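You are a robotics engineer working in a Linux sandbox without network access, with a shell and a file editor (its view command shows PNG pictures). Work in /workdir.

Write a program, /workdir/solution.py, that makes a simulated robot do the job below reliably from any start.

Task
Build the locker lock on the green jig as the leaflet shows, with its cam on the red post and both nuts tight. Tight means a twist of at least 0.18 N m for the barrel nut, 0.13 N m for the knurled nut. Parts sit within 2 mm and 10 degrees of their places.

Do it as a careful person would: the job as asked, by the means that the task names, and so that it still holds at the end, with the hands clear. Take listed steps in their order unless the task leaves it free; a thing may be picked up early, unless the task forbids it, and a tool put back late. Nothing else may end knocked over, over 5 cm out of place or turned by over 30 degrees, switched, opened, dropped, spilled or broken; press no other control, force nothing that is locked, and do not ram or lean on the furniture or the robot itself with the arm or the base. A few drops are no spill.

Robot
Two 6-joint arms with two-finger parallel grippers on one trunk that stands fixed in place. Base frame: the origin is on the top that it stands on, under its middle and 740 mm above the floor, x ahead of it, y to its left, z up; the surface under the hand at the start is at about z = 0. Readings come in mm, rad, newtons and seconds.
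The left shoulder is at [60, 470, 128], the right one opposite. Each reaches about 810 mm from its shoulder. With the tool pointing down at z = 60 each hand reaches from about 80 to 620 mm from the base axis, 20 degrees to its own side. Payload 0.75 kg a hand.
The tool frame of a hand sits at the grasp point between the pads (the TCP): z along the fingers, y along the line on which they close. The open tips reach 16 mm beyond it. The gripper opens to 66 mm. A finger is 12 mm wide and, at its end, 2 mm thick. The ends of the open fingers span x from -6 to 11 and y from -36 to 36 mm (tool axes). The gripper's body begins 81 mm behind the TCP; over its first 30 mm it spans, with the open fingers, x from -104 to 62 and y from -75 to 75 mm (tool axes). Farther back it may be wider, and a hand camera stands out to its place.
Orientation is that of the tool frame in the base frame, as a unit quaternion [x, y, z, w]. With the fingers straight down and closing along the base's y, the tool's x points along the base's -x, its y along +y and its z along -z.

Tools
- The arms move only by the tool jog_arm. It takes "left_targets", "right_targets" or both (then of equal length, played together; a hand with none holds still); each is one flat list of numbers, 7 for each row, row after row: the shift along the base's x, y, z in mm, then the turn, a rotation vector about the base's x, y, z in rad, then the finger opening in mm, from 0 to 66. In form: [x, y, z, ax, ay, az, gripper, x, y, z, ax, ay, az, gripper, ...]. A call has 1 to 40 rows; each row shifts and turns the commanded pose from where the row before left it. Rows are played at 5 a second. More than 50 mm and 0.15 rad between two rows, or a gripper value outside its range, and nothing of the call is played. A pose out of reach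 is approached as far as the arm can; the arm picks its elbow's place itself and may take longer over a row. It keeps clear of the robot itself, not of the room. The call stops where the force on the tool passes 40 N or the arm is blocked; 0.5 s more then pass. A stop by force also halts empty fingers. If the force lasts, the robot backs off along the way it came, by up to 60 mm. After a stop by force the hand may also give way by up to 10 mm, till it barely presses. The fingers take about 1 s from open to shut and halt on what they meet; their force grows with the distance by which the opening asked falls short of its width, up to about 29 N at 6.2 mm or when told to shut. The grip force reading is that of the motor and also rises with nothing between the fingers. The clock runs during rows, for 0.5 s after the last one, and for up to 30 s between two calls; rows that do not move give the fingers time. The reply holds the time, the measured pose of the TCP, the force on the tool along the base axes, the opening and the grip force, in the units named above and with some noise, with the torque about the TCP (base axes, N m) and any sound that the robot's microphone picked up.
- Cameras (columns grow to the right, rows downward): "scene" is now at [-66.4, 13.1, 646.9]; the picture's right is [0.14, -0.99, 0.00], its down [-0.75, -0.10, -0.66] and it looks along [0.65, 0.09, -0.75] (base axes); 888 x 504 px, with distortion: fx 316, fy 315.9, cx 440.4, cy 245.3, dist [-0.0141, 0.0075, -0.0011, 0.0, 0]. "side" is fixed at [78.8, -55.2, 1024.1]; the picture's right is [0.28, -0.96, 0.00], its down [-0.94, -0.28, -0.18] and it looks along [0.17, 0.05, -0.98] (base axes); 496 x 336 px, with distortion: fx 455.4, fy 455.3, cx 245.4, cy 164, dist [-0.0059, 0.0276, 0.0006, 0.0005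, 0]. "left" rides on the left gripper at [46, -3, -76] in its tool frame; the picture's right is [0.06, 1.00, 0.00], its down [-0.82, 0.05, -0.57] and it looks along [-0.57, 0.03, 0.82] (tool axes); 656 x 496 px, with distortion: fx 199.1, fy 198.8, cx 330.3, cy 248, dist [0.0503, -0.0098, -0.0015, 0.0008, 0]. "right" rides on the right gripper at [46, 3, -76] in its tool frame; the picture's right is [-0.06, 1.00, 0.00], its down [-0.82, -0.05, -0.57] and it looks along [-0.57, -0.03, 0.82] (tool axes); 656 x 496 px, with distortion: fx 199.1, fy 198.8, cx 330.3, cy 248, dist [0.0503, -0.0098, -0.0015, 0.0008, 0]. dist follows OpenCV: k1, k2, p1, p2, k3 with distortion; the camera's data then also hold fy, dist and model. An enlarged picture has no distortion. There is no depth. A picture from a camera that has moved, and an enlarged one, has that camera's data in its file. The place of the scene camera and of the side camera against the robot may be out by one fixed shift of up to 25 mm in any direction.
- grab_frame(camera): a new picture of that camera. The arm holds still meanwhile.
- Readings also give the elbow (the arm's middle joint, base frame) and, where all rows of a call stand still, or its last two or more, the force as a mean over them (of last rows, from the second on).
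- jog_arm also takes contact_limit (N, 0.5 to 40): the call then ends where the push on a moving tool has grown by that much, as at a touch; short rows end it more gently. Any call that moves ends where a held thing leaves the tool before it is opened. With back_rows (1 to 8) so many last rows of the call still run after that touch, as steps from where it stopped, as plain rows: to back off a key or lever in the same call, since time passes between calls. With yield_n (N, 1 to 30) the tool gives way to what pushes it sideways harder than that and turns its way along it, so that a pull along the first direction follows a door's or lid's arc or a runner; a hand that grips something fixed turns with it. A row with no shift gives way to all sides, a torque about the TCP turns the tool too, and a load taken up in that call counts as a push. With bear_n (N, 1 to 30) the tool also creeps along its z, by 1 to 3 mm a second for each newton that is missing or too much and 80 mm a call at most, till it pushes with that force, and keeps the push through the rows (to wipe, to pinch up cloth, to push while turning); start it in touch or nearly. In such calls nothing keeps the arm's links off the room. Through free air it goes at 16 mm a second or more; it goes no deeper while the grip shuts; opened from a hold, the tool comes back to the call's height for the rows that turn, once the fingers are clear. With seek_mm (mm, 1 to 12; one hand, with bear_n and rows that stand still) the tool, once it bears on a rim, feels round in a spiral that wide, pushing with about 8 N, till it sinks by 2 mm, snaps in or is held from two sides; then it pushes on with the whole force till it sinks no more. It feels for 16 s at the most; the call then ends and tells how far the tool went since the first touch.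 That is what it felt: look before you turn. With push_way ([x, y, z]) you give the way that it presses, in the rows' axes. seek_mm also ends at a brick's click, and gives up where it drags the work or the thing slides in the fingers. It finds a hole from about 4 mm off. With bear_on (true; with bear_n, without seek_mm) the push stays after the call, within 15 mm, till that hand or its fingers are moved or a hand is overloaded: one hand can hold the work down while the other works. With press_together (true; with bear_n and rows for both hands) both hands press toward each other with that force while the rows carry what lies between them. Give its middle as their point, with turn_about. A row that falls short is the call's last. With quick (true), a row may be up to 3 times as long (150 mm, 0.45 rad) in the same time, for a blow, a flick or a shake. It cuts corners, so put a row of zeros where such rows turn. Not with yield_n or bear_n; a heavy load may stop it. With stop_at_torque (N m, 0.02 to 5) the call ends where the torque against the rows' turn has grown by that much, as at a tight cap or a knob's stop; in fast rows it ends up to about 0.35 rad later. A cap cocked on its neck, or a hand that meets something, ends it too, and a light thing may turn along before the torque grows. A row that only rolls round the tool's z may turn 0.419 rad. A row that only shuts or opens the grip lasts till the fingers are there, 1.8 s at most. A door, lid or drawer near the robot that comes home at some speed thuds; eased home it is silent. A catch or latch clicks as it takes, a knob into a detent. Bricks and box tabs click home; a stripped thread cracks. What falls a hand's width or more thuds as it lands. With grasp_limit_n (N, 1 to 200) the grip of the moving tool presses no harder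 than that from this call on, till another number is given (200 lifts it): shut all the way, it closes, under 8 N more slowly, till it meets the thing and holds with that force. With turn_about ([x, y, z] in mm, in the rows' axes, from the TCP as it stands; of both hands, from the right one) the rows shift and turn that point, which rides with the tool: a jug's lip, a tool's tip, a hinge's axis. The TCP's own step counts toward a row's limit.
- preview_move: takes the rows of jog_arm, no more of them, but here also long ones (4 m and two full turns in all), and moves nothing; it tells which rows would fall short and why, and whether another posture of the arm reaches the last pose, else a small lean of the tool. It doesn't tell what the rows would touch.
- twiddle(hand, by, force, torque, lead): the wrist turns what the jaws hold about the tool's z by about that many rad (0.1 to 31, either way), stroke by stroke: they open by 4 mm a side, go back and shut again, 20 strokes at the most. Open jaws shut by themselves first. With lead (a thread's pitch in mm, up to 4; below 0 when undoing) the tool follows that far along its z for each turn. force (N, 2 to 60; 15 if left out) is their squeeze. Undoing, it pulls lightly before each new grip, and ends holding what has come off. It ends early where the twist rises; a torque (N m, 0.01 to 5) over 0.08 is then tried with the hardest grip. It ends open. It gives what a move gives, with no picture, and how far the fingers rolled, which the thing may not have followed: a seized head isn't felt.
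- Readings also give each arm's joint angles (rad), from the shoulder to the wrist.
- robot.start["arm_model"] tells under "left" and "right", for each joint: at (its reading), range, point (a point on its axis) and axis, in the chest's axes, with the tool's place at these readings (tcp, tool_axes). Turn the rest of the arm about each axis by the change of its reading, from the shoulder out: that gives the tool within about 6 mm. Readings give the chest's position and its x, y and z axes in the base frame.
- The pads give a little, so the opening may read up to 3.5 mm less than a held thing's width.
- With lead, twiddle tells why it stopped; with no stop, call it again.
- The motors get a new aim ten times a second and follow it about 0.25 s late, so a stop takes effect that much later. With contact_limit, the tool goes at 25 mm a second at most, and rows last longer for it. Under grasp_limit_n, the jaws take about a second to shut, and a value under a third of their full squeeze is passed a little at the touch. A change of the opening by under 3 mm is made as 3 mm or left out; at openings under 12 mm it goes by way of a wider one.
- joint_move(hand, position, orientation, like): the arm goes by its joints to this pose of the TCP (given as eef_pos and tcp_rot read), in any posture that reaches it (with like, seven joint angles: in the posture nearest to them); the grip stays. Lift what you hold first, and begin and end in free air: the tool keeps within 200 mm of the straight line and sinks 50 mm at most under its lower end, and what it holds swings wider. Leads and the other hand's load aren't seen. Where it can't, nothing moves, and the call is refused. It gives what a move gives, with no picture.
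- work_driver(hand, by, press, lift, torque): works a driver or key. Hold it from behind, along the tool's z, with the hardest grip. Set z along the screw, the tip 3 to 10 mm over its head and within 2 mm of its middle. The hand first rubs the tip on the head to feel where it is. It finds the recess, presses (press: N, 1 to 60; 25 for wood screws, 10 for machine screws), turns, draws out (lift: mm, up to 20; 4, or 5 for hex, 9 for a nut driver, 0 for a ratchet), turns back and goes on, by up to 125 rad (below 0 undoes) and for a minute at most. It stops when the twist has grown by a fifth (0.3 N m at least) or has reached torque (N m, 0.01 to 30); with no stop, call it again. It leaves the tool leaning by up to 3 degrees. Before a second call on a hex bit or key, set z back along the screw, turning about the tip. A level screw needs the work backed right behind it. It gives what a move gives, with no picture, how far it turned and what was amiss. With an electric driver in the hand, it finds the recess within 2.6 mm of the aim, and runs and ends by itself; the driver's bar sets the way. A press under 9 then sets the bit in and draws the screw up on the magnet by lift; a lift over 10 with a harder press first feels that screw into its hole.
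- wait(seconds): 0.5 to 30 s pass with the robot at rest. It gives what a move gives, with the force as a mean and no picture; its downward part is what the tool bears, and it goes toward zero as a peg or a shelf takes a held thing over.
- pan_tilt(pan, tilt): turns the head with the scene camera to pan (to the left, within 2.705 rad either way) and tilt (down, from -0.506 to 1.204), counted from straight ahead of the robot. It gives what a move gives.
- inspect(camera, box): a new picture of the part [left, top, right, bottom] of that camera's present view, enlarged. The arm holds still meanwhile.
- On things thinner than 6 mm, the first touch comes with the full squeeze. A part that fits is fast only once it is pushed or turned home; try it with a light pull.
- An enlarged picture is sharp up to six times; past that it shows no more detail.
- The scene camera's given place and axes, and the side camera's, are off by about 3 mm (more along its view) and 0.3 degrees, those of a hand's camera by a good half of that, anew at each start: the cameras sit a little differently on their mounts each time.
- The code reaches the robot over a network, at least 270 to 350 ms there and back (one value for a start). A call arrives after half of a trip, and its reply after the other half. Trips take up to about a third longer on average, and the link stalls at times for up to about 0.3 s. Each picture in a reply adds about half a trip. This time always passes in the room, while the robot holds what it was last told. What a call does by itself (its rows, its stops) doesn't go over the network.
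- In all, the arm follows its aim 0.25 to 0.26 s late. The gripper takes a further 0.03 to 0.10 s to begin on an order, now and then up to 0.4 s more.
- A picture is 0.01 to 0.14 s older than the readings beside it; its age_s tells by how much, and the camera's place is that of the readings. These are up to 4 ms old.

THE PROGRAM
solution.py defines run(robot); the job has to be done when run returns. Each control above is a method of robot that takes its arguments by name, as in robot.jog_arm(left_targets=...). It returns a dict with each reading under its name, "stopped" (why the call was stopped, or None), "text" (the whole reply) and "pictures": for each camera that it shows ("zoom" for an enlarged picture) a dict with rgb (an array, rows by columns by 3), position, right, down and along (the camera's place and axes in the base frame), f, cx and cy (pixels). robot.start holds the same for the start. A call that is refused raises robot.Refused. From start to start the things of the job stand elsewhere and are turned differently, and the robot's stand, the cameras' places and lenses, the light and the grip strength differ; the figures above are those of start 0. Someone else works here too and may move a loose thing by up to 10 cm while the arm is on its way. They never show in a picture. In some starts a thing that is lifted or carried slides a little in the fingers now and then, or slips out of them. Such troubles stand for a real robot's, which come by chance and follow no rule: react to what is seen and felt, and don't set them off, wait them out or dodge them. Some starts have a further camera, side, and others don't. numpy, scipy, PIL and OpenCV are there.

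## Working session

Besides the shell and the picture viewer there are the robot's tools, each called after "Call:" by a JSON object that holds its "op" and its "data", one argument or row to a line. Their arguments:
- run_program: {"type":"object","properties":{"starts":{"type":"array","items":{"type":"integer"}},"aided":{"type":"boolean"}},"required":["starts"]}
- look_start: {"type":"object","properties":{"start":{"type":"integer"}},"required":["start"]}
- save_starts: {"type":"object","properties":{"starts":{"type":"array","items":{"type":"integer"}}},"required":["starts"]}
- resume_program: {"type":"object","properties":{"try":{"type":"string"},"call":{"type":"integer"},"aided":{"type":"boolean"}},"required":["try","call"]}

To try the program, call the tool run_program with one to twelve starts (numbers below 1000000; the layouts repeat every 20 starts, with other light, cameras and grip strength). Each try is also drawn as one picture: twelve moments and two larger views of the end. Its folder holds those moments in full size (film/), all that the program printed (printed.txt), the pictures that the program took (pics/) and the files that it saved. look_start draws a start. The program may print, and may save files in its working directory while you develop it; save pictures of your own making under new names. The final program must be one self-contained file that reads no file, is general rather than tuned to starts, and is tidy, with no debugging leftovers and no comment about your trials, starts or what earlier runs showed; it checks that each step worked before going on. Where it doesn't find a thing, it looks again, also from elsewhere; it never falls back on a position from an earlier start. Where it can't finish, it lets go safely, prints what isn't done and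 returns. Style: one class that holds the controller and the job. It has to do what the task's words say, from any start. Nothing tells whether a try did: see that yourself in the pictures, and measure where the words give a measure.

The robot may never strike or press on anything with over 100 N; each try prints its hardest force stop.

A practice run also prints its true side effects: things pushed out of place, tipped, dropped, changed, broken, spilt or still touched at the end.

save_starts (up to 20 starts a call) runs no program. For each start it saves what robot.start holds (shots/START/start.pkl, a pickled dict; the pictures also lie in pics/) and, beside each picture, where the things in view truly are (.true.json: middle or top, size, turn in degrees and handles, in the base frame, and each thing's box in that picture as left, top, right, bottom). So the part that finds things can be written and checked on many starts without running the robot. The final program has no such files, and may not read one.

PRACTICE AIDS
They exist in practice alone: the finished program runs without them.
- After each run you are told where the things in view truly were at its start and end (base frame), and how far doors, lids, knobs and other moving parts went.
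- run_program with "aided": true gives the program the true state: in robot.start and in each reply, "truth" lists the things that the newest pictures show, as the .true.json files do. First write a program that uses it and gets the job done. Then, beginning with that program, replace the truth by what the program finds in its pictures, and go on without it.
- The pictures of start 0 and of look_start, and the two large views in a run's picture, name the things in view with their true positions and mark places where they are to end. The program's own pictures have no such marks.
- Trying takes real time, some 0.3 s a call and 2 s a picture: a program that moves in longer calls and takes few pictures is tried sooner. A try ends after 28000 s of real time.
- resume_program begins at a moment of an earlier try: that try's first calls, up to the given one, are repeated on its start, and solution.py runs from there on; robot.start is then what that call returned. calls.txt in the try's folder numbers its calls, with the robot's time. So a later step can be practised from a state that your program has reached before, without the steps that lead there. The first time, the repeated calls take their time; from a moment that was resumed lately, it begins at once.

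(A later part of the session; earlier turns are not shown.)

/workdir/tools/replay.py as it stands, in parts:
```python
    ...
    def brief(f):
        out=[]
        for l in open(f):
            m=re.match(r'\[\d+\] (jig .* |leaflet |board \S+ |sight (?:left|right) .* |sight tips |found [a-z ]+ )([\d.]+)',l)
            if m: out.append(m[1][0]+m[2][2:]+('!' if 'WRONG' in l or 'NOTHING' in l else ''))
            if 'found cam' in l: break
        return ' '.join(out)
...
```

Call:
{"op": "run_program", "data": {
  "starts": [41,43,44,47,49,52,53,54,55,57,58,59],
  "aided": true
}}

```text
start 41: the program ran to its end; ended at 937 s after 552 calls; force stops 0; side effects: none; picture: runs/029_start41/film.png
truly, at the start (base frame, mm): locker plug middle [236.0, 18.0, 25.0], turned 93.0 degrees; threaded barrel middle [101.0, 151.0, 9.0], turned 30.0 degrees; door plate middle [196.0, 226.0, 21.0], turned -89.0 degrees; large washer middle [158.0, -158.0, 20.0], turned -106.0 degrees; drive washer middle [143.0, -211.0, 20.0], turned -106.0 degrees; locking cam middle [146.0, -269.0, 21.0], turned -106.0 degrees; barrel nut middle [345.0, 162.0, 4.0], turned 103.0 degrees; knurled nut middle [200.0, -36.0, 13.0], turned 121.0 degrees; locker parts board middle [224.0, 227.0, 10.0], turned -89.0 degrees; leaflet middle [507.0, 51.0, 133.0], turned -84.0 degrees; washer board middle [168.0, -218.0, 10.0], turned -106.0 degrees; sealed carton middle [570.0, 424.0, 98.0], turned -99.0 degrees; sealed carton middle [570.0, 430.0, 33.0], turned -94.0 degrees
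truly, at the end (base frame, mm): locker plug middle [215.0, -10.0, 46.0], turned 87.0 degrees; threaded barrel middle [215.0, -10.0, 40.0], turned 81.0 degrees; door plate middle [215.0, -10.0, 35.0], turned -90.0 degrees; large washer middle [215.0, -10.0, 38.0], turned -122.0 degrees; drive washer middle [215.0, -10.0, 50.0], turned -94.0 degrees; locking cam middle [238.0, -11.0, 52.0], turned -92.0 degrees; barrel nut middle [215.0, -10.0, 42.0], turned 159.0 degrees; knurled nut middle [215.0, -10.0, 58.0], turned -136.0 degrees; sealed carton middle [570.0, 424.0, 98.0], turned -99.0 degrees; sealed carton middle [570.0, 430.0, 33.0], turned -94.0 degrees; sealed carton middle [570.0, -460.0, 33.0], turned -86.0 degrees; locker parts board middle [224.0, 227.0, 10.0], turned -89.0 degrees; washer board middle [168.0, -218.0, 10.0], turned -106.0 degrees; sealed carton middle [570.0, -775.0, 33.0], turned -94.0 degrees
The lock is built.

start 43: the program ran to its end; ended at 1079 s after 612 calls; force stops 0; side effects: none; picture: runs/029_start43/film.png
truly, at the start (base frame, mm): locker plug middle [249.0, 88.0, 8.0], turned 179.0 degrees; threaded barrel middle [420.0, 270.0, 9.0], turned -11.0 degrees; door plate middle [180.0, 202.0, 21.0], turned -87.0 degrees; large washer middle [273.0, -172.0, 20.0], turned -111.0 degrees; drive washer middle [253.0, -224.0, 20.0], turned -111.0 degrees; locking cam middle [251.0, -282.0, 21.0], turned -111.0 degrees; barrel nut middle [353.0, -48.0, 4.0], turned 154.0 degrees; knurled nut middle [271.0, 33.0, 15.0], turned 148.0 degrees; washer board middle [277.0, -233.0, 10.0], turned -111.0 degrees; leaflet middle [517.0, -72.0, 133.0], turned -94.0 degrees; locker parts board middle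 [208.0, 203.0, 10.0], turned -87.0 degrees; sealed carton middle [570.0, 424.0, 98.0], turned -99.0 degrees; sealed carton middle [570.0, 430.0, 33.0], turned -94.0 degrees; sealed carton middle [570.0, -460.0, 33.0], turned -86.0 degrees
truly, at the end (base frame, mm): locker plug middle [215.0, -10.0, 46.0], turned -93.0 degrees; threaded barrel middle [215.0, -10.0, 40.0], turned 82.0 degrees; door plate middle [215.0, -10.0, 35.0], turned -90.0 degrees; large washer middle [216.0, -10.0, 38.0], turned -110.0 degrees; drive washer middle [215.0, -10.0, 50.0], turned -94.0 degrees; locking cam middle [238.0, -10.0, 52.0], turned 91.0 degrees; barrel nut middle [215.0, -10.0, 42.0], turned -81.0 degrees; knurled nut middle [215.0, -10.0, 58.0], turned -117.0 degrees; sealed carton middle [570.0, 424.0, 98.0], turned -99.0 degrees; sealed carton middle [570.0, -460.0, 33.0], turned -86.0 degrees; sealed carton middle [570.0, 430.0, 33.0], turned -94.0 degrees; washer board middle [277.0, -233.0, 10.0], turned -111.0 degrees; locker parts board middle [208.0, 203.0, 10.0], turned -87.0 degrees; sealed carton middle [570.0, -775.0, 33.0], turned -94.0 degrees; leaflet middle [517.0, -72.0, 133.0], turned -94.0 degrees
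Setback: the cam slipped out of the fingers.
The lock is built.

start 44: the program ran to its end; ended at 1124 s after 856 calls; force stops 0; side effects: none; picture: runs/029_start44/film.png
truly, at the start (base frame, mm): locker plug middle [16.0, 181.0, 17.0], turned 164.0 degrees; threaded barrel middle [80.0, 347.0, 15.0], turned -20.0 degrees; door plate middle [91.0, 253.0, 21.0], turned -93.0 degrees; large washer middle [110.0, -120.0, 20.0], turned -90.0 degrees; drive washer middle [110.0, -175.0, 20.0], turned -90.0 degrees; locking cam middle [128.0, -230.0, 21.0], turned -90.0 degrees; barrel nut middle [188.0, -49.0, 4.0], turned -29.0 degrees; knurled nut middle [-18.0, -135.0, 5.0], turned -27.0 degrees; sealed carton middle [470.0, -410.0, 33.0], turned -86.0 degrees; leaflet middle [353.0, 105.0, 133.0], turned -94.0 degrees; sealed carton middle [470.0, 474.0, 98.0], turned -99.0 degrees; sealed carton middle [470.0, -725.0, 33.0], turned -94.0 degrees; locker parts board middle [119.0, 251.0, 10.0], turned -93.0 degrees; sealed carton middle [470.0, 480.0, 33.0], turned -94.0 degrees; washer board middle [136.0, -175.0, 10.0], turned -90.0 degrees
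truly, at the end (base frame, mm): locker plug middle [115.0, 40.0, 46.0], turned 87.0 degrees; threaded barrel middle [115.0, 40.0, 40.0], turned -99.0 degrees; door plate middle [115.0, 40.0, 35.0], turned -90.0 degrees; large washer middle [115.0, 40.0, 38.0], turned -93.0 degrees; drive washer middle [115.0, 40.0, 50.0], turned -95.0 degrees; locking cam middle [138.0, 40.0, 52.0], turned -91.0 degrees; barrel nut middle [115.0, 40.0, 42.0], turned -22.0 degrees; knurled nut middle [115.0, 40.0, 58.0], turned -82.0 degrees; sealed carton middle [470.0, 474.0, 98.0], turned -99.0 degrees; sealed carton middle [470.0, -410.0, 33.0], turned -86.0 degrees; sealed carton middle [470.0, 480.0, 33.0], turned -94.0 degrees; sealed carton middle [470.0, -725.0, 33.0], turned -94.0 degrees; locker parts board middle [119.0, 251.0, 10.0], turned -93.0 degrees; leaflet middle [353.0, 105.0, 133.0], turned -94.0 degrees; washer board middle [136.0, -175.0, 10.0], turned -90.0 degrees
The lock is built.

start 47: the program ran to its end; ended at 824 s after 509 calls; force stops 0; side effects: none; picture: runs/029_start47/film.png
truly, at the start (base frame, mm): locker plug middle [217.0, 144.0, 27.0], turned 126.0 degrees; threaded barrel middle [296.0, -91.0, 9.0], turned 38.0 degrees; door plate middle [180.0, 196.0, 21.0], turned -117.0 degrees; large washer middle [87.0, -186.0, 20.0], turned -64.0 degrees; drive washer middle [111.0, -235.0, 20.0], turned -64.0 degrees; locking cam middle [152.0, -277.0, 21.0], turned -64.0 degrees; barrel nut middle [314.0, -174.0, 4.0], turned -57.0 degrees; knurled nut middle [343.0, -294.0, 5.0], turned -36.0 degrees; leaflet middle [508.0, -19.0, 133.0], turned -87.0 degrees; locker parts board middle [205.0, 183.0, 10.0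], turned -117.0 degrees; washer board middle [135.0, -224.0, 10.0], turned -64.0 degrees; sealed carton middle [570.0, -460.0, 33.0], turned -86.0 degrees; sealed carton middle [570.0, 424.0, 98.0], turned -99.0 degrees
truly, at the end (base frame, mm): locker plug middle [215.0, -10.0, 46.0], turned 88.0 degrees; threaded barrel middle [215.0, -10.0, 40.0], turned -99.0 degrees; door plate middle [215.0, -10.0, 35.0], turned -90.0 degrees; large washer middle [215.0, -10.0, 38.0], turned -64.0 degrees; drive washer middle [215.0, -10.0, 50.0], turned -95.0 degrees; locking cam middle [238.0, -10.0, 52.0], turned -89.0 degrees; barrel nut middle [215.0, -10.0, 42.0], turned 101.0 degrees; knurled nut middle [215.0, -10.0, 58.0], turned 128.0 degrees; sealed carton middle [570.0, -460.0, 33.0], turned -86.0 degrees; sealed carton middle [570.0, 424.0, 98.0], turned -99.0 degrees; sealed carton middle [570.0, 430.0, 33.0], turned -94.0 degrees; locker parts board middle [205.0, 183.0, 10.0], turned -117.0 degrees; washer board middle [135.0, -224.0, 10.0], turned -64.0 degrees; sealed carton middle [570.0, -775.0, 33.0], turned -94.0 degrees
The lock is built.

start 49: the program ran to its end; ended at 890 s after 557 calls; force stops 0; side effects: none; picture: runs/029_start49/film.png
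truly, at the start (base frame, mm): locker plug middle [208.0, 322.0, 8.0], turned 67.0 degrees; threaded barrel middle [283.0, 45.0, 15.0], turned -128.0 degrees; door plate middle [242.0, 200.0, 21.0], turned -54.0 degrees; large washer middle [119.0, -116.0, 20.0], turned -104.0 degrees; drive washer middle [105.0, -169.0, 20.0], turned -104.0 degrees; locking cam middle [110.0, -227.0, 21.0], turned -104.0 degrees; barrel nut middle [128.0, -168.0, 14.0], turned 136.0 degrees; knurled nut middle [298.0, -382.0, 5.0], turned -83.0 degrees; leaflet middle [493.0, -96.0, 133.0], turned -93.0 degrees; locker parts board middle [265.0, 216.0, 10.0], turned -54.0 degrees; washer board middle [130.0, -175.0, 10.0], turned -104.0 degrees; sealed carton middle [570.0, 424.0, 98.0], turned -99.0 degrees; sealed carton middle [570.0, 430.0, 33.0], turned -94.0 degrees
truly, at the end (base frame, mm): locker plug middle [215.0, -10.0, 46.0], turned -93.0 degrees; threaded barrel middle [215.0, -10.0, 40.0], turned -99.0 degrees; door plate middle [215.0, -10.0, 35.0], turned -90.0 degrees; large washer middle [215.0, -10.0, 38.0], turned -135.0 degrees; drive washer middle [215.0, -10.0, 50.0], turned -94.0 degrees; locking cam middle [238.0, -10.0, 52.0], turned -90.0 degrees; barrel nut middle [215.0, -10.0, 42.0], turned 161.0 degrees; knurled nut middle [215.0, -10.0, 58.0], turned 75.0 degrees; sealed carton middle [570.0, 424.0, 98.0], turned -99.0 degrees; sealed carton middle [570.0, -460.0, 33.0], turned -86.0 degrees; sealed carton middle [570.0, 430.0, 33.0], turned -94.0 degrees; locker parts board middle [265.0, 216.0, 10.0], turned -54.0 degrees; sealed carton middle [570.0, -775.0, 33.0], turned -94.0 degrees; washer board middle [130.0, -175.0, 10.0], turned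 -104.0 degrees; leaflet middle [493.0, -96.0, 133.0], turned -93.0 degrees
The lock is built.

start 52: the program ran to its end; ended at 926 s after 722 calls; force stops 0; side effects: none; picture: runs/029_start52/film.png
truly, at the start (base frame, mm): locker plug middle [227.0, 200.0, 17.0], turned 42.0 degrees; threaded barrel middle [166.0, 340.0, 14.0], turned -13.0 degrees; door plate middle [72.0, 281.0, 21.0], turned -119.0 degrees; large washer middle [99.0, -83.0, 20.0], turned -97.0 degrees; drive washer middle [93.0, -138.0, 20.0], turned -97.0 degrees; locking cam middle [105.0, -195.0, 21.0], turned -97.0 degrees; barrel nut middle [-5.0, -166.0, 4.0], turned -57.0 degrees; knurled nut middle [72.0, -334.0, 5.0], turned -86.0 degrees; sealed carton middle [470.0, -410.0, 33.0], turned -86.0 degrees; sealed carton middle [470.0, 474.0, 98.0], turned -99.0 degrees; sealed carton middle [470.0, -725.0, 33.0], turned -94.0 degrees; sealed carton middle [470.0, 480.0, 33.0], turned -94.0 degrees; locker parts board middle [97.0, 268.0, 10.0], turned -119.0 degrees; leaflet middle [403.0, 55.0, 133.0], turned -93.0 degrees
truly, at the end (base frame, mm): locker plug middle [115.0, 40.0, 46.0], turned 87.0 degrees; threaded barrel middle [115.0, 40.0, 40.0], turned 81.0 degrees; door plate middle [115.0, 40.0, 35.0], turned -90.0 degrees; large washer middle [116.0, 40.0, 38.0], turned -102.0 degrees; drive washer middle [115.0, 40.0, 50.0], turned -94.0 degrees; locking cam middle [138.0, 40.0, 52.0], turned -90.0 degrees; barrel nut middle [115.0, 40.0, 42.0], turned 38.0 degrees; knurled nut middle [115.0, 40.0, 58.0], turned 40.0 degrees; sealed carton middle [470.0, 474.0, 98.0], turned -99.0 degrees; sealed carton middle [470.0, 480.0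, 33.0], turned -94.0 degrees; sealed carton middle [470.0, -410.0, 33.0], turned -86.0 degrees; sealed carton middle [470.0, -725.0, 33.0], turned -94.0 degrees; locker parts board middle [97.0, 268.0, 10.0], turned -119.0 degrees; washer board middle [119.0, -141.0, 10.0], turned -97.0 degrees; leaflet middle [403.0, 55.0, 133.0], turned -93.0 degrees
The lock is built.

start 53: the program ran to its end; ended at 802 s after 502 calls; force stops 0; side effects: none; picture: runs/029_start53/film.png
truly, at the start (base frame, mm): locker plug middle [238.0, 9.0, 25.0], turned -129.0 degrees; threaded barrel middle [337.0, 0.0, 9.0], turned 132.0 degrees; door plate middle [159.0, 202.0, 21.0], turned -96.0 degrees; large washer middle [55.0, -187.0, 20.0], turned -66.0 degrees; drive washer middle [77.0, -237.0, 20.0], turned -66.0 degrees; locking cam middle [116.0, -280.0, 21.0], turned -66.0 degrees; barrel nut middle [262.0, -250.0, 4.0], turned -153.0 degrees; knurled nut middle [296.0, 150.0, 5.0], turned -179.0 degrees; leaflet middle [486.0, 24.0, 133.0], turned -89.0 degrees; sealed carton middle [570.0, -460.0, 33.0], turned -86.0 degrees; locker parts board middle [186.0, 199.0, 10.0], turned -96.0 degrees; washer board middle [101.0, -227.0, 10.0], turned -66.0 degrees; sealed carton middle [570.0, 424.0, 98.0], turned -99.0 degrees
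truly, at the end (base frame, mm): locker plug middle [215.0, -10.0, 46.0], turned -93.0 degrees; threaded barrel middle [215.0, -10.0, 40.0], turned 81.0 degrees; door plate middle [215.0, -10.0, 35.0], turned -90.0 degrees; large washer middle [215.0, -10.0, 38.0], turned -96.0 degrees; drive washer middle [215.0, -10.0, 50.0], turned -95.0 degrees; locking cam middle [238.0, -11.0, 52.0], turned -91.0 degrees; barrel nut middle [215.0, -10.0, 42.0], turned -21.0 degrees; knurled nut middle [215.0, -10.0, 58.0], turned -83.0 degrees; sealed carton middle [570.0, 424.0, 98.0], turned -99.0 degrees; sealed carton middle [570.0, -460.0, 33.0], turned -86.0 degrees; sealed carton middle [570.0, 430.0, 33.0], turned -94.0 degrees; locker parts board middle [186.0, 199.0, 10.0], turned -96.0 degrees; washer board middle [101.0, -227.0, 10.0], turned -66.0 degrees; sealed carton middle [570.0, -775.0, 33.0], turned -94.0 degrees
The lock is built.

start 54: the program ran to its end; ended at 875 s after 521 calls; force stops 0; side effects: none; picture: runs/029_start54/film.png
truly, at the start (base frame, mm): locker plug middle [350.0, 53.0, 17.0], turned 92.0 degrees; threaded barrel middle [292.0, 95.0, 9.0], turned 48.0 degrees; door plate middle [208.0, 224.0, 21.0], turned -75.0 degrees; large washer middle [220.0, -178.0, 20.0], turned -96.0 degrees; drive washer middle [214.0, -233.0, 20.0], turned -96.0 degrees; locking cam middle [228.0, -289.0, 21.0], turned -96.0 degrees; barrel nut middle [122.0, -258.0, 4.0], turned 52.0 degrees; knurled nut middle [237.0, -31.0, 13.0], turned 170.0 degrees; leaflet middle [493.0, -76.0, 133.0], turned -94.0 degrees; washer board middle [240.0, -235.0, 10.0], turned -96.0 degrees; locker parts board middle [235.0,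 231.0, 10.0], turned -75.0 degrees
truly, at the end (base frame, mm): locker plug middle [215.0, -10.0, 46.0], turned 87.0 degrees; threaded barrel middle [215.0, -10.0, 40.0], turned 82.0 degrees; door plate middle [215.0, -10.0, 35.0], turned -90.0 degrees; large washer middle [215.0, -10.0, 38.0], turned -96.0 degrees; drive washer middle [215.0, -10.0, 50.0], turned -95.0 degrees; locking cam middle [238.0, -10.0, 52.0], turned -90.0 degrees; barrel nut middle [215.0, -10.0, 42.0], turned 162.0 degrees; knurled nut middle [215.0, -10.0, 58.0], turned -44.0 degrees; sealed carton middle [570.0, 424.0, 98.0], turned -99.0 degrees; sealed carton middle [570.0, -460.0, 33.0], turned -86.0 degrees; sealed carton middle [570.0, 430.0, 33.0], turned -94.0 degrees; washer board middle [240.0, -235.0, 10.0], turned -96.0 degrees; locker parts board middle [235.0, 231.0, 10.0], turned -75.0 degrees; sealed carton middle [570.0, -775.0, 33.0], turned -94.0 degrees; leaflet middle [493.0, -76.0, 133.0], turned -94.0 degrees
The lock is built.

start 55: the program ran to its end; ended at 866 s after 533 calls; force stops 0; side effects: none; picture: runs/029_start55/film.png
truly, at the start (base frame, mm): locker plug middle [276.0, 93.0, 17.0], turned 146.0 degrees; threaded barrel middle [251.0, 41.0, 9.0], turned 86.0 degrees; door plate middle [166.0, 245.0, 21.0], turned -59.0 degrees; large washer middle [177.0, -97.0, 20.0], turned -108.0 degrees; drive washer middle [160.0, -149.0, 20.0], turned -108.0 degrees; locking cam middle [161.0, -207.0, 21.0], turned -108.0 degrees; barrel nut middle [91.0, -341.0, 4.0], turned -174.0 degrees; knurled nut middle [151.0, 129.0, 5.0], turned -11.0 degrees; leaflet middle [443.0, 158.0, 133.0], turned -89.0 degrees; sealed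 carton middle [520.0, -410.0, 33.0], turned -86.0 degrees; washer board middle [185.0, -157.0, 10.0], turned -108.0 degrees; locker parts board middle [190.0, 260.0, 10.0], turned -59.0 degrees; sealed carton middle [520.0, 474.0, 98.0], turned -99.0 degrees
truly, at the end (base frame, mm): locker plug middle [165.0, 40.0, 46.0], turned 87.0 degrees; threaded barrel middle [165.0, 40.0, 40.0], turned 81.0 degrees; door plate middle [165.0, 40.0, 35.0], turned -90.0 degrees; large washer middle [165.0, 40.0, 38.0], turned -109.0 degrees; drive washer middle [165.0, 40.0, 50.0], turned -94.0 degrees; locking cam middle [188.0, 40.0, 52.0], turned -90.0 degrees; barrel nut middle [165.0, 40.0, 42.0], turned -81.0 degrees; knurled nut middle [165.0, 40.0, 58.0], turned 88.0 degrees; sealed carton middle [520.0, 474.0, 98.0], turned -99.0 degrees; sealed carton middle [520.0, 480.0, 33.0], turned -94.0 degrees; sealed carton middle [520.0, -410.0, 33.0], turned -86.0 degrees; locker parts board middle [190.0, 260.0, 10.0], turned -59.0 degrees; leaflet middle [443.0, 158.0, 133.0], turned -89.0 degrees; sealed carton middle [520.0, -725.0, 33.0], turned -94.0 degrees; washer board middle [185.0, -157.0, 10.0], turned -108.0 degrees
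The lock is built.

start 57: the program ran to its end; ended at 845 s after 533 calls; force stops 0; side effects: none; picture: runs/029_start57/film.png
truly, at the start (base frame, mm): locker plug middle [117.0, 144.0, 17.0], turned -47.0 degrees; threaded barrel middle [388.0, 263.0, 14.0], turned 162.0 degrees; door plate middle [299.0, 233.0, 21.0], turned -77.0 degrees; large washer middle [275.0, -163.0, 20.0], turned -64.0 degrees; drive washer middle [299.0, -212.0, 20.0], turned -64.0 degrees; locking cam middle [341.0, -253.0, 21.0], turned -64.0 degrees; barrel nut middle [401.0, 85.0, 4.0], turned -76.0 degrees; knurled nut middle [179.0, 65.0, 5.0], turned 109.0 degrees; locker parts board middle [327.0, 239.0, 10.0], turned -77.0 degrees; washer board middle [323.0, -200.0, 10.0], turned -64.0 degrees; leaflet middle [551.0, 97.0, 133.0], turned -86.0 degrees; sealed carton middle [620.0, 474.0, 98.0], turned -99.0 degrees; sealed carton middle [620.0, 480.0, 33.0], turned -94.0 degrees
truly, at the end (base frame, mm): locker plug middle [265.0, 40.0, 46.0], turned -92.0 degrees; threaded barrel middle [265.0, 40.0, 40.0], turned -99.0 degrees; door plate middle [265.0, 40.0, 35.0], turned -90.0 degrees; large washer middle [265.0, 40.0, 38.0], turned -34.0 degrees; drive washer middle [265.0, 40.0, 50.0], turned -4.0 degrees; locking cam middle [288.0, 40.0, 52.0], turned -89.0 degrees; barrel nut middle [265.0, 40.0, 42.0], turned 36.0 degrees; knurled nut middle [265.0, 40.0, 58.0], turned -122.0 degrees; sealed carton middle [620.0, 474.0, 98.0], turned -99.0 degrees; locker parts board middle [327.0, 239.0, 10.0], turned -77.0 degrees; sealed carton middle [620.0, 480.0, 33.0], turned -94.0 degrees; washer board middle [323.0, -200.0, 10.0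], turned -64.0 degrees; sealed carton middle [620.0, -410.0, 33.0], turned -86.0 degrees; sealed carton middle [620.0, -725.0, 33.0], turned -94.0 degrees; leaflet middle [551.0, 97.0, 133.0], turned -86.0 degrees
The lock is built.

start 58: the program ran to its end; ended at 1143 s after 626 calls; force stops 0; side effects: none; picture: runs/029_start58/film.png
truly, at the start (base frame, mm): locker plug middle [225.0, 116.0, 8.0], turned -97.0 degrees; threaded barrel middle [421.0, -28.0, 9.0], turned -17.0 degrees; door plate middle [138.0, 226.0, 21.0], turned -110.0 degrees; large washer middle [222.0, -77.0, 20.0], turned -93.0 degrees; drive washer middle [219.0, -132.0, 20.0], turned -93.0 degrees; locking cam middle [235.0, -188.0, 21.0], turned -93.0 degrees; barrel nut middle [316.0, -290.0, 4.0], turned -135.0 degrees; knurled nut middle [339.0, -61.0, 5.0], turned 173.0 degrees; washer board middle [245.0, -133.0, 10.0], turned -93.0 degrees; locker parts board middle [164.0, 216.0, 10.0], turned -110.0 degrees; leaflet middle [573.0, 13.0, 133.0], turned -91.0 degrees; sealed carton middle [620.0, -410.0, 33.0], turned -86.0 degrees
truly, at the end (base frame, mm): locker plug middle [265.0, 40.0, 46.0], turned 87.0 degrees; threaded barrel middle [265.0, 40.0, 40.0], turned -98.0 degrees; door plate middle [265.0, 40.0, 35.0], turned -89.0 degrees; large washer middle [266.0, 40.0, 38.0], turned -99.0 degrees; drive washer middle [265.0, 40.0, 50.0], turned -94.0 degrees; locking cam middle [288.0, 40.0, 52.0], turned -90.0 degrees; barrel nut middle [265.0, 40.0, 42.0], turned 40.0 degrees; knurled nut middle [265.0, 40.0, 58.0], turned -61.0 degrees; sealed carton middle [620.0, 474.0, 98.0], turned -99.0 degrees; sealed carton middle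 [620.0, 480.0, 33.0], turned -94.0 degrees; sealed carton middle [620.0, -410.0, 33.0], turned -86.0 degrees; locker parts board middle [164.0, 216.0, 10.0], turned -110.0 degrees; washer board middle [246.0, -132.0, 10.0], turned -93.0 degrees; sealed carton middle [620.0, -725.0, 33.0], turned -94.0 degrees
Setback: the plug slipped out of the fingers.
Setback: the cam slipped out of the fingers.
Setback: the jaws missed the cam.
The lock is built.

start 59: the program ran to its end; ended at 1157 s after 652 calls; force stops 0; side effects: none; picture: runs/029_start59/film.png
truly, at the start (base frame, mm): locker plug middle [213.0, 232.0, 27.0], turned 167.0 degrees; threaded barrel middle [407.0, 145.0, 9.0], turned 55.0 degrees; door plate middle [126.0, 171.0, 21.0], turned -104.0 degrees; large washer middle [313.0, -136.0, 20.0], turned -110.0 degrees; drive washer middle [294.0, -188.0, 20.0], turned -110.0 degrees; locking cam middle [293.0, -246.0, 21.0], turned -110.0 degrees; barrel nut middle [200.0, -210.0, 4.0], turned -24.0 degrees; knurled nut middle [121.0, -2.0, 5.0], turned -138.0 degrees; locker parts board middle [154.0, 164.0, 10.0], turned -104.0 degrees; washer board middle [319.0, -197.0, 10.0], turned -110.0 degrees; leaflet middle [553.0, -52.0, 133.0], turned -86.0 degrees
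truly, at the end (base frame, mm): locker plug middle [265.0, 40.0, 46.0], turned -93.0 degrees; threaded barrel middle [265.0, 40.0, 40.0], turned 81.0 degrees; door plate middle [265.0, 40.0, 35.0], turned -90.0 degrees; large washer middle [265.0, 40.0, 38.0], turned -110.0 degrees; drive washer middle [265.0, 40.0, 50.0], turned -95.0 degrees; locking cam middle [288.0, 40.0, 52.0], turned -91.0 degrees; barrel nut middle [265.0, 40.0, 42.0], turned 100.0 degrees; knurled nut middle [265.0, 40.0, 58.0], turned -38.0 degrees; sealed carton middle [620.0, 474.0, 98.0], turned -99.0 degrees; sealed carton middle [620.0, 480.0, 33.0], turned -94.0 degrees; sealed carton middle [620.0, -410.0, 33.0], turned -86.0 degrees; washer board middle [319.0, -197.0, 10.0], turned -110.0 degrees; locker parts board middle [153.0, 164.0, 10.0], turned -104.0 degrees; sealed carton middle [620.0, -725.0, 33.0], turned -94.0 degrees
Setback: the plug slipped out of the fingers.
Setback: the barrel is not where it was.
The lock is built.
```

```bash
cd /workdir; cp -r src old/src7; for r in 58 59; do grep -n 'TROUBLE' runs/029_start$r/debug.txt; done; grep -B14 -A12 'TROUBLE the jaws' runs/029_start58/debug.txt | grep -v 'glide\|steer\|PREVIEW' | cut -c1-170; grep -B3 -A22 'TROUBLE the barrel' runs/029_start59/debug.txt | grep 'barrel [0-9lr]\|TROUB' | cut -c1-190; grep 'found barrel 0' runs/029_start59/debug.txt
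```

```text
101:[73] TROUBLE the plug slipped out of the fingers
513:[444] TROUBLE the cam slipped out of the fingers
538:[465] TROUBLE the jaws missed the cam
102:[75] TROUBLE the plug slipped out of the fingers
248:[191] TROUBLE the barrel is not where it was
[455]   cand cam 0.123 0.91 1.00 off [-0.1  2.3 10.2] tilt 31/30 yaw -5/-94.0
[456]   cand cam 0.067 0.30 0.42 off [66.  15.5 14.6] tilt 35/30 yaw 86/-94.0 WRONG
[456] found cam 0.91 off [-0.1  2.3 10.2] tilt 31/30 yaw -5/-94.0
[456] plan cam right 10.11 open 28.10 pitch 0.00 tool [ -59.12 -242.33   37.13] yaw -4.8 lean [ -0.4 -29.4] 
[457]   travel right 1 0.00 36.90
[459] look cam 0.85 like 1.00 rest 0.37 [ -70.66 -237.29   15.13] yaw -4.3 lean [ -2.2 -26.1] [  5.61  -3.48 -10.53] off [ 5.5 -1.1  0.6] tilt 27/30 yaw -4/-94.0
[459] plan cam right 9.85 open 28.10 pitch 0.00 tool [ -53.95 -245.02   27.73] yaw -4.3 lean [ -2.2 -26.1] 
[461] again cam 0.85 [ -70.62 -237.67   15.38] yaw -4.2 lean [ -1.8 -27.9] [ 0.04 -0.38  0.25  2.07  0.33  0.24]
[463]   sink [ -7.  10.   0.  30.   8. -29.] [ 1.39  0.33  4.4   0.18  1.58 -0.16] 6.60
[464]   sink [ 22.  -3.  16.   0. -44.   0.] [ 1.8   0.23  4.85  0.35 -0.16 -0.15] -4.10
[465] width 0.00 [ 1.81 -3.22  4.98  0.44  0.26  0.16]
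[465] TROUBLE the jaws missed the cam
[465] DUMP t465 clock 827.10
[468] plan cam right 15.77 open 28.10 pitch 0.00 tool [ -60.39 -245.31   27.63] yaw 175.8 lean [ -1.8 -27.9] 
[468]   travel right 1 0.00 29.74
[470] look cam 0.94 like 1.00 rest 0.77 [ -69.88 -237.1    16.12] yaw -4.8 lean [ -2.  -29.4] [0.74 0.57 0.74] off [ 5.2 -2.2  1.3] tilt 31/30 yaw -5/-95.0
[470] plan cam right 22.68 open 25.10 pitch 0.00 tool [ -53.14 -245.74   28.08] yaw -4.8 lean [ -2.  -29.4] 
[470]   travel right 1 0.00 26.21
[472] look cam 0.85 like 0.99 rest 0.29 [ -70.15 -236.6    15.42] yaw -4.8 lean [ -2.3 -28.1] [-0.27  0.5  -0.7 ] off [ 5.  -1.7  0.8] tilt 30/30 yaw -5/-95.0
[472] plan cam right 15.58 open 28.10 pitch 0.00 tool [ -60.06 -244.41   27.68] yaw 175.2 lean [ -2.3 -28.1] 
[472]   travel right 1 0.00 29.09
[191] look barrel 0.18 like 0.67 rest 1.86 [166.81 107.2   19.52] yaw -68.6 lean [-45.8  -2.7] [25.46  2.26 19.08] off [-27.4 -77.6   5.6] tilt 127/0 yaw -69/54.0 WRONG
[191] TROUBLE the barrel is not where it was
[59] found barrel 0.59 off [ 1.3  3.1 -0.3] tilt 0/0 yaw 144/55.0
[105] found barrel 0.59 off [ 1.4  3.1 -0.3] tilt 0/0 yaw 144/55.0
[216] found barrel 0.57 off [ 0.9  4.  -0.3] tilt 0/0 yaw -37/54.0
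```

```bash
cd /workdir; grep -h -A30 Traceback runs/02[4-9]*/debug.txt | grep -E '^[A-Za-z.]*(Error|error|Refused|Interrupt)' | cut -c1-120 | sort | uniq -c; grep -h TROUBLE runs/02[4-9]*/debug.txt | grep -v STRESS | sed -E 's/^\[[0-9]+\] TROUBLE //; s/(plug|barrel nut|barrel|door plate|large washer|drive washer|cam|knurled nut)/X/; s/left|right/H/g; s/[0-9]+/N/g' | cut -c1-90 | sort | uniq -c | sort -rn; python tools/build.py final; awk 'length>120{print FILENAME": "FNR": "length}' solution.py; python -m pyflakes solution.py 2>&1 | head; echo "drop=0.4" > flags; python tools/build.py exp/stress.py
```

```text
      8 KeyboardInterrupt: too many troubles
      1 Refused: targets must be a list of 7 to 280 entries
      1 RuntimeError: the door plate is not where it was
      1 RuntimeError: the drive washer does not go on
      2 RuntimeError: the drive washer is not where it was
      2 RuntimeError: the knurled nut does not get tight
      1 RuntimeError: the right arm did not get there: out of reach
      1 RuntimeError: there is no room to get at the cam
      1 RuntimeError: there is no room to turn the knurled nut
     50 the X is not where it was
     36 the X is nowhere to be seen
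     32 the H arm did not get there: stopped in row N (H hand): the force on the tool passed its l
     17 the H arm did not get there: out of reach
      8 the jaws missed the X
      8     dbg('TROUBLE', trouble); trouble_dump(self, trouble)  #D
      7 the X slipped out of the fingers
      7 the X does not get tight
      7 the H arm did not get there: stopped in row N (H hand): the held thing H the tool; the com
      6 there is no room to turn the X
      6 there is no room to get at the X
      5 the X does not come into the open
      2 the X does not go on
      1 the X is not straight in the lock
      1 targets must be a list of N to N entries
1810 lines
smoke ok
solution.py: 336: 129
solution.py: 1470: 121
python3.13: No module named pyflakes
1940 lines
```

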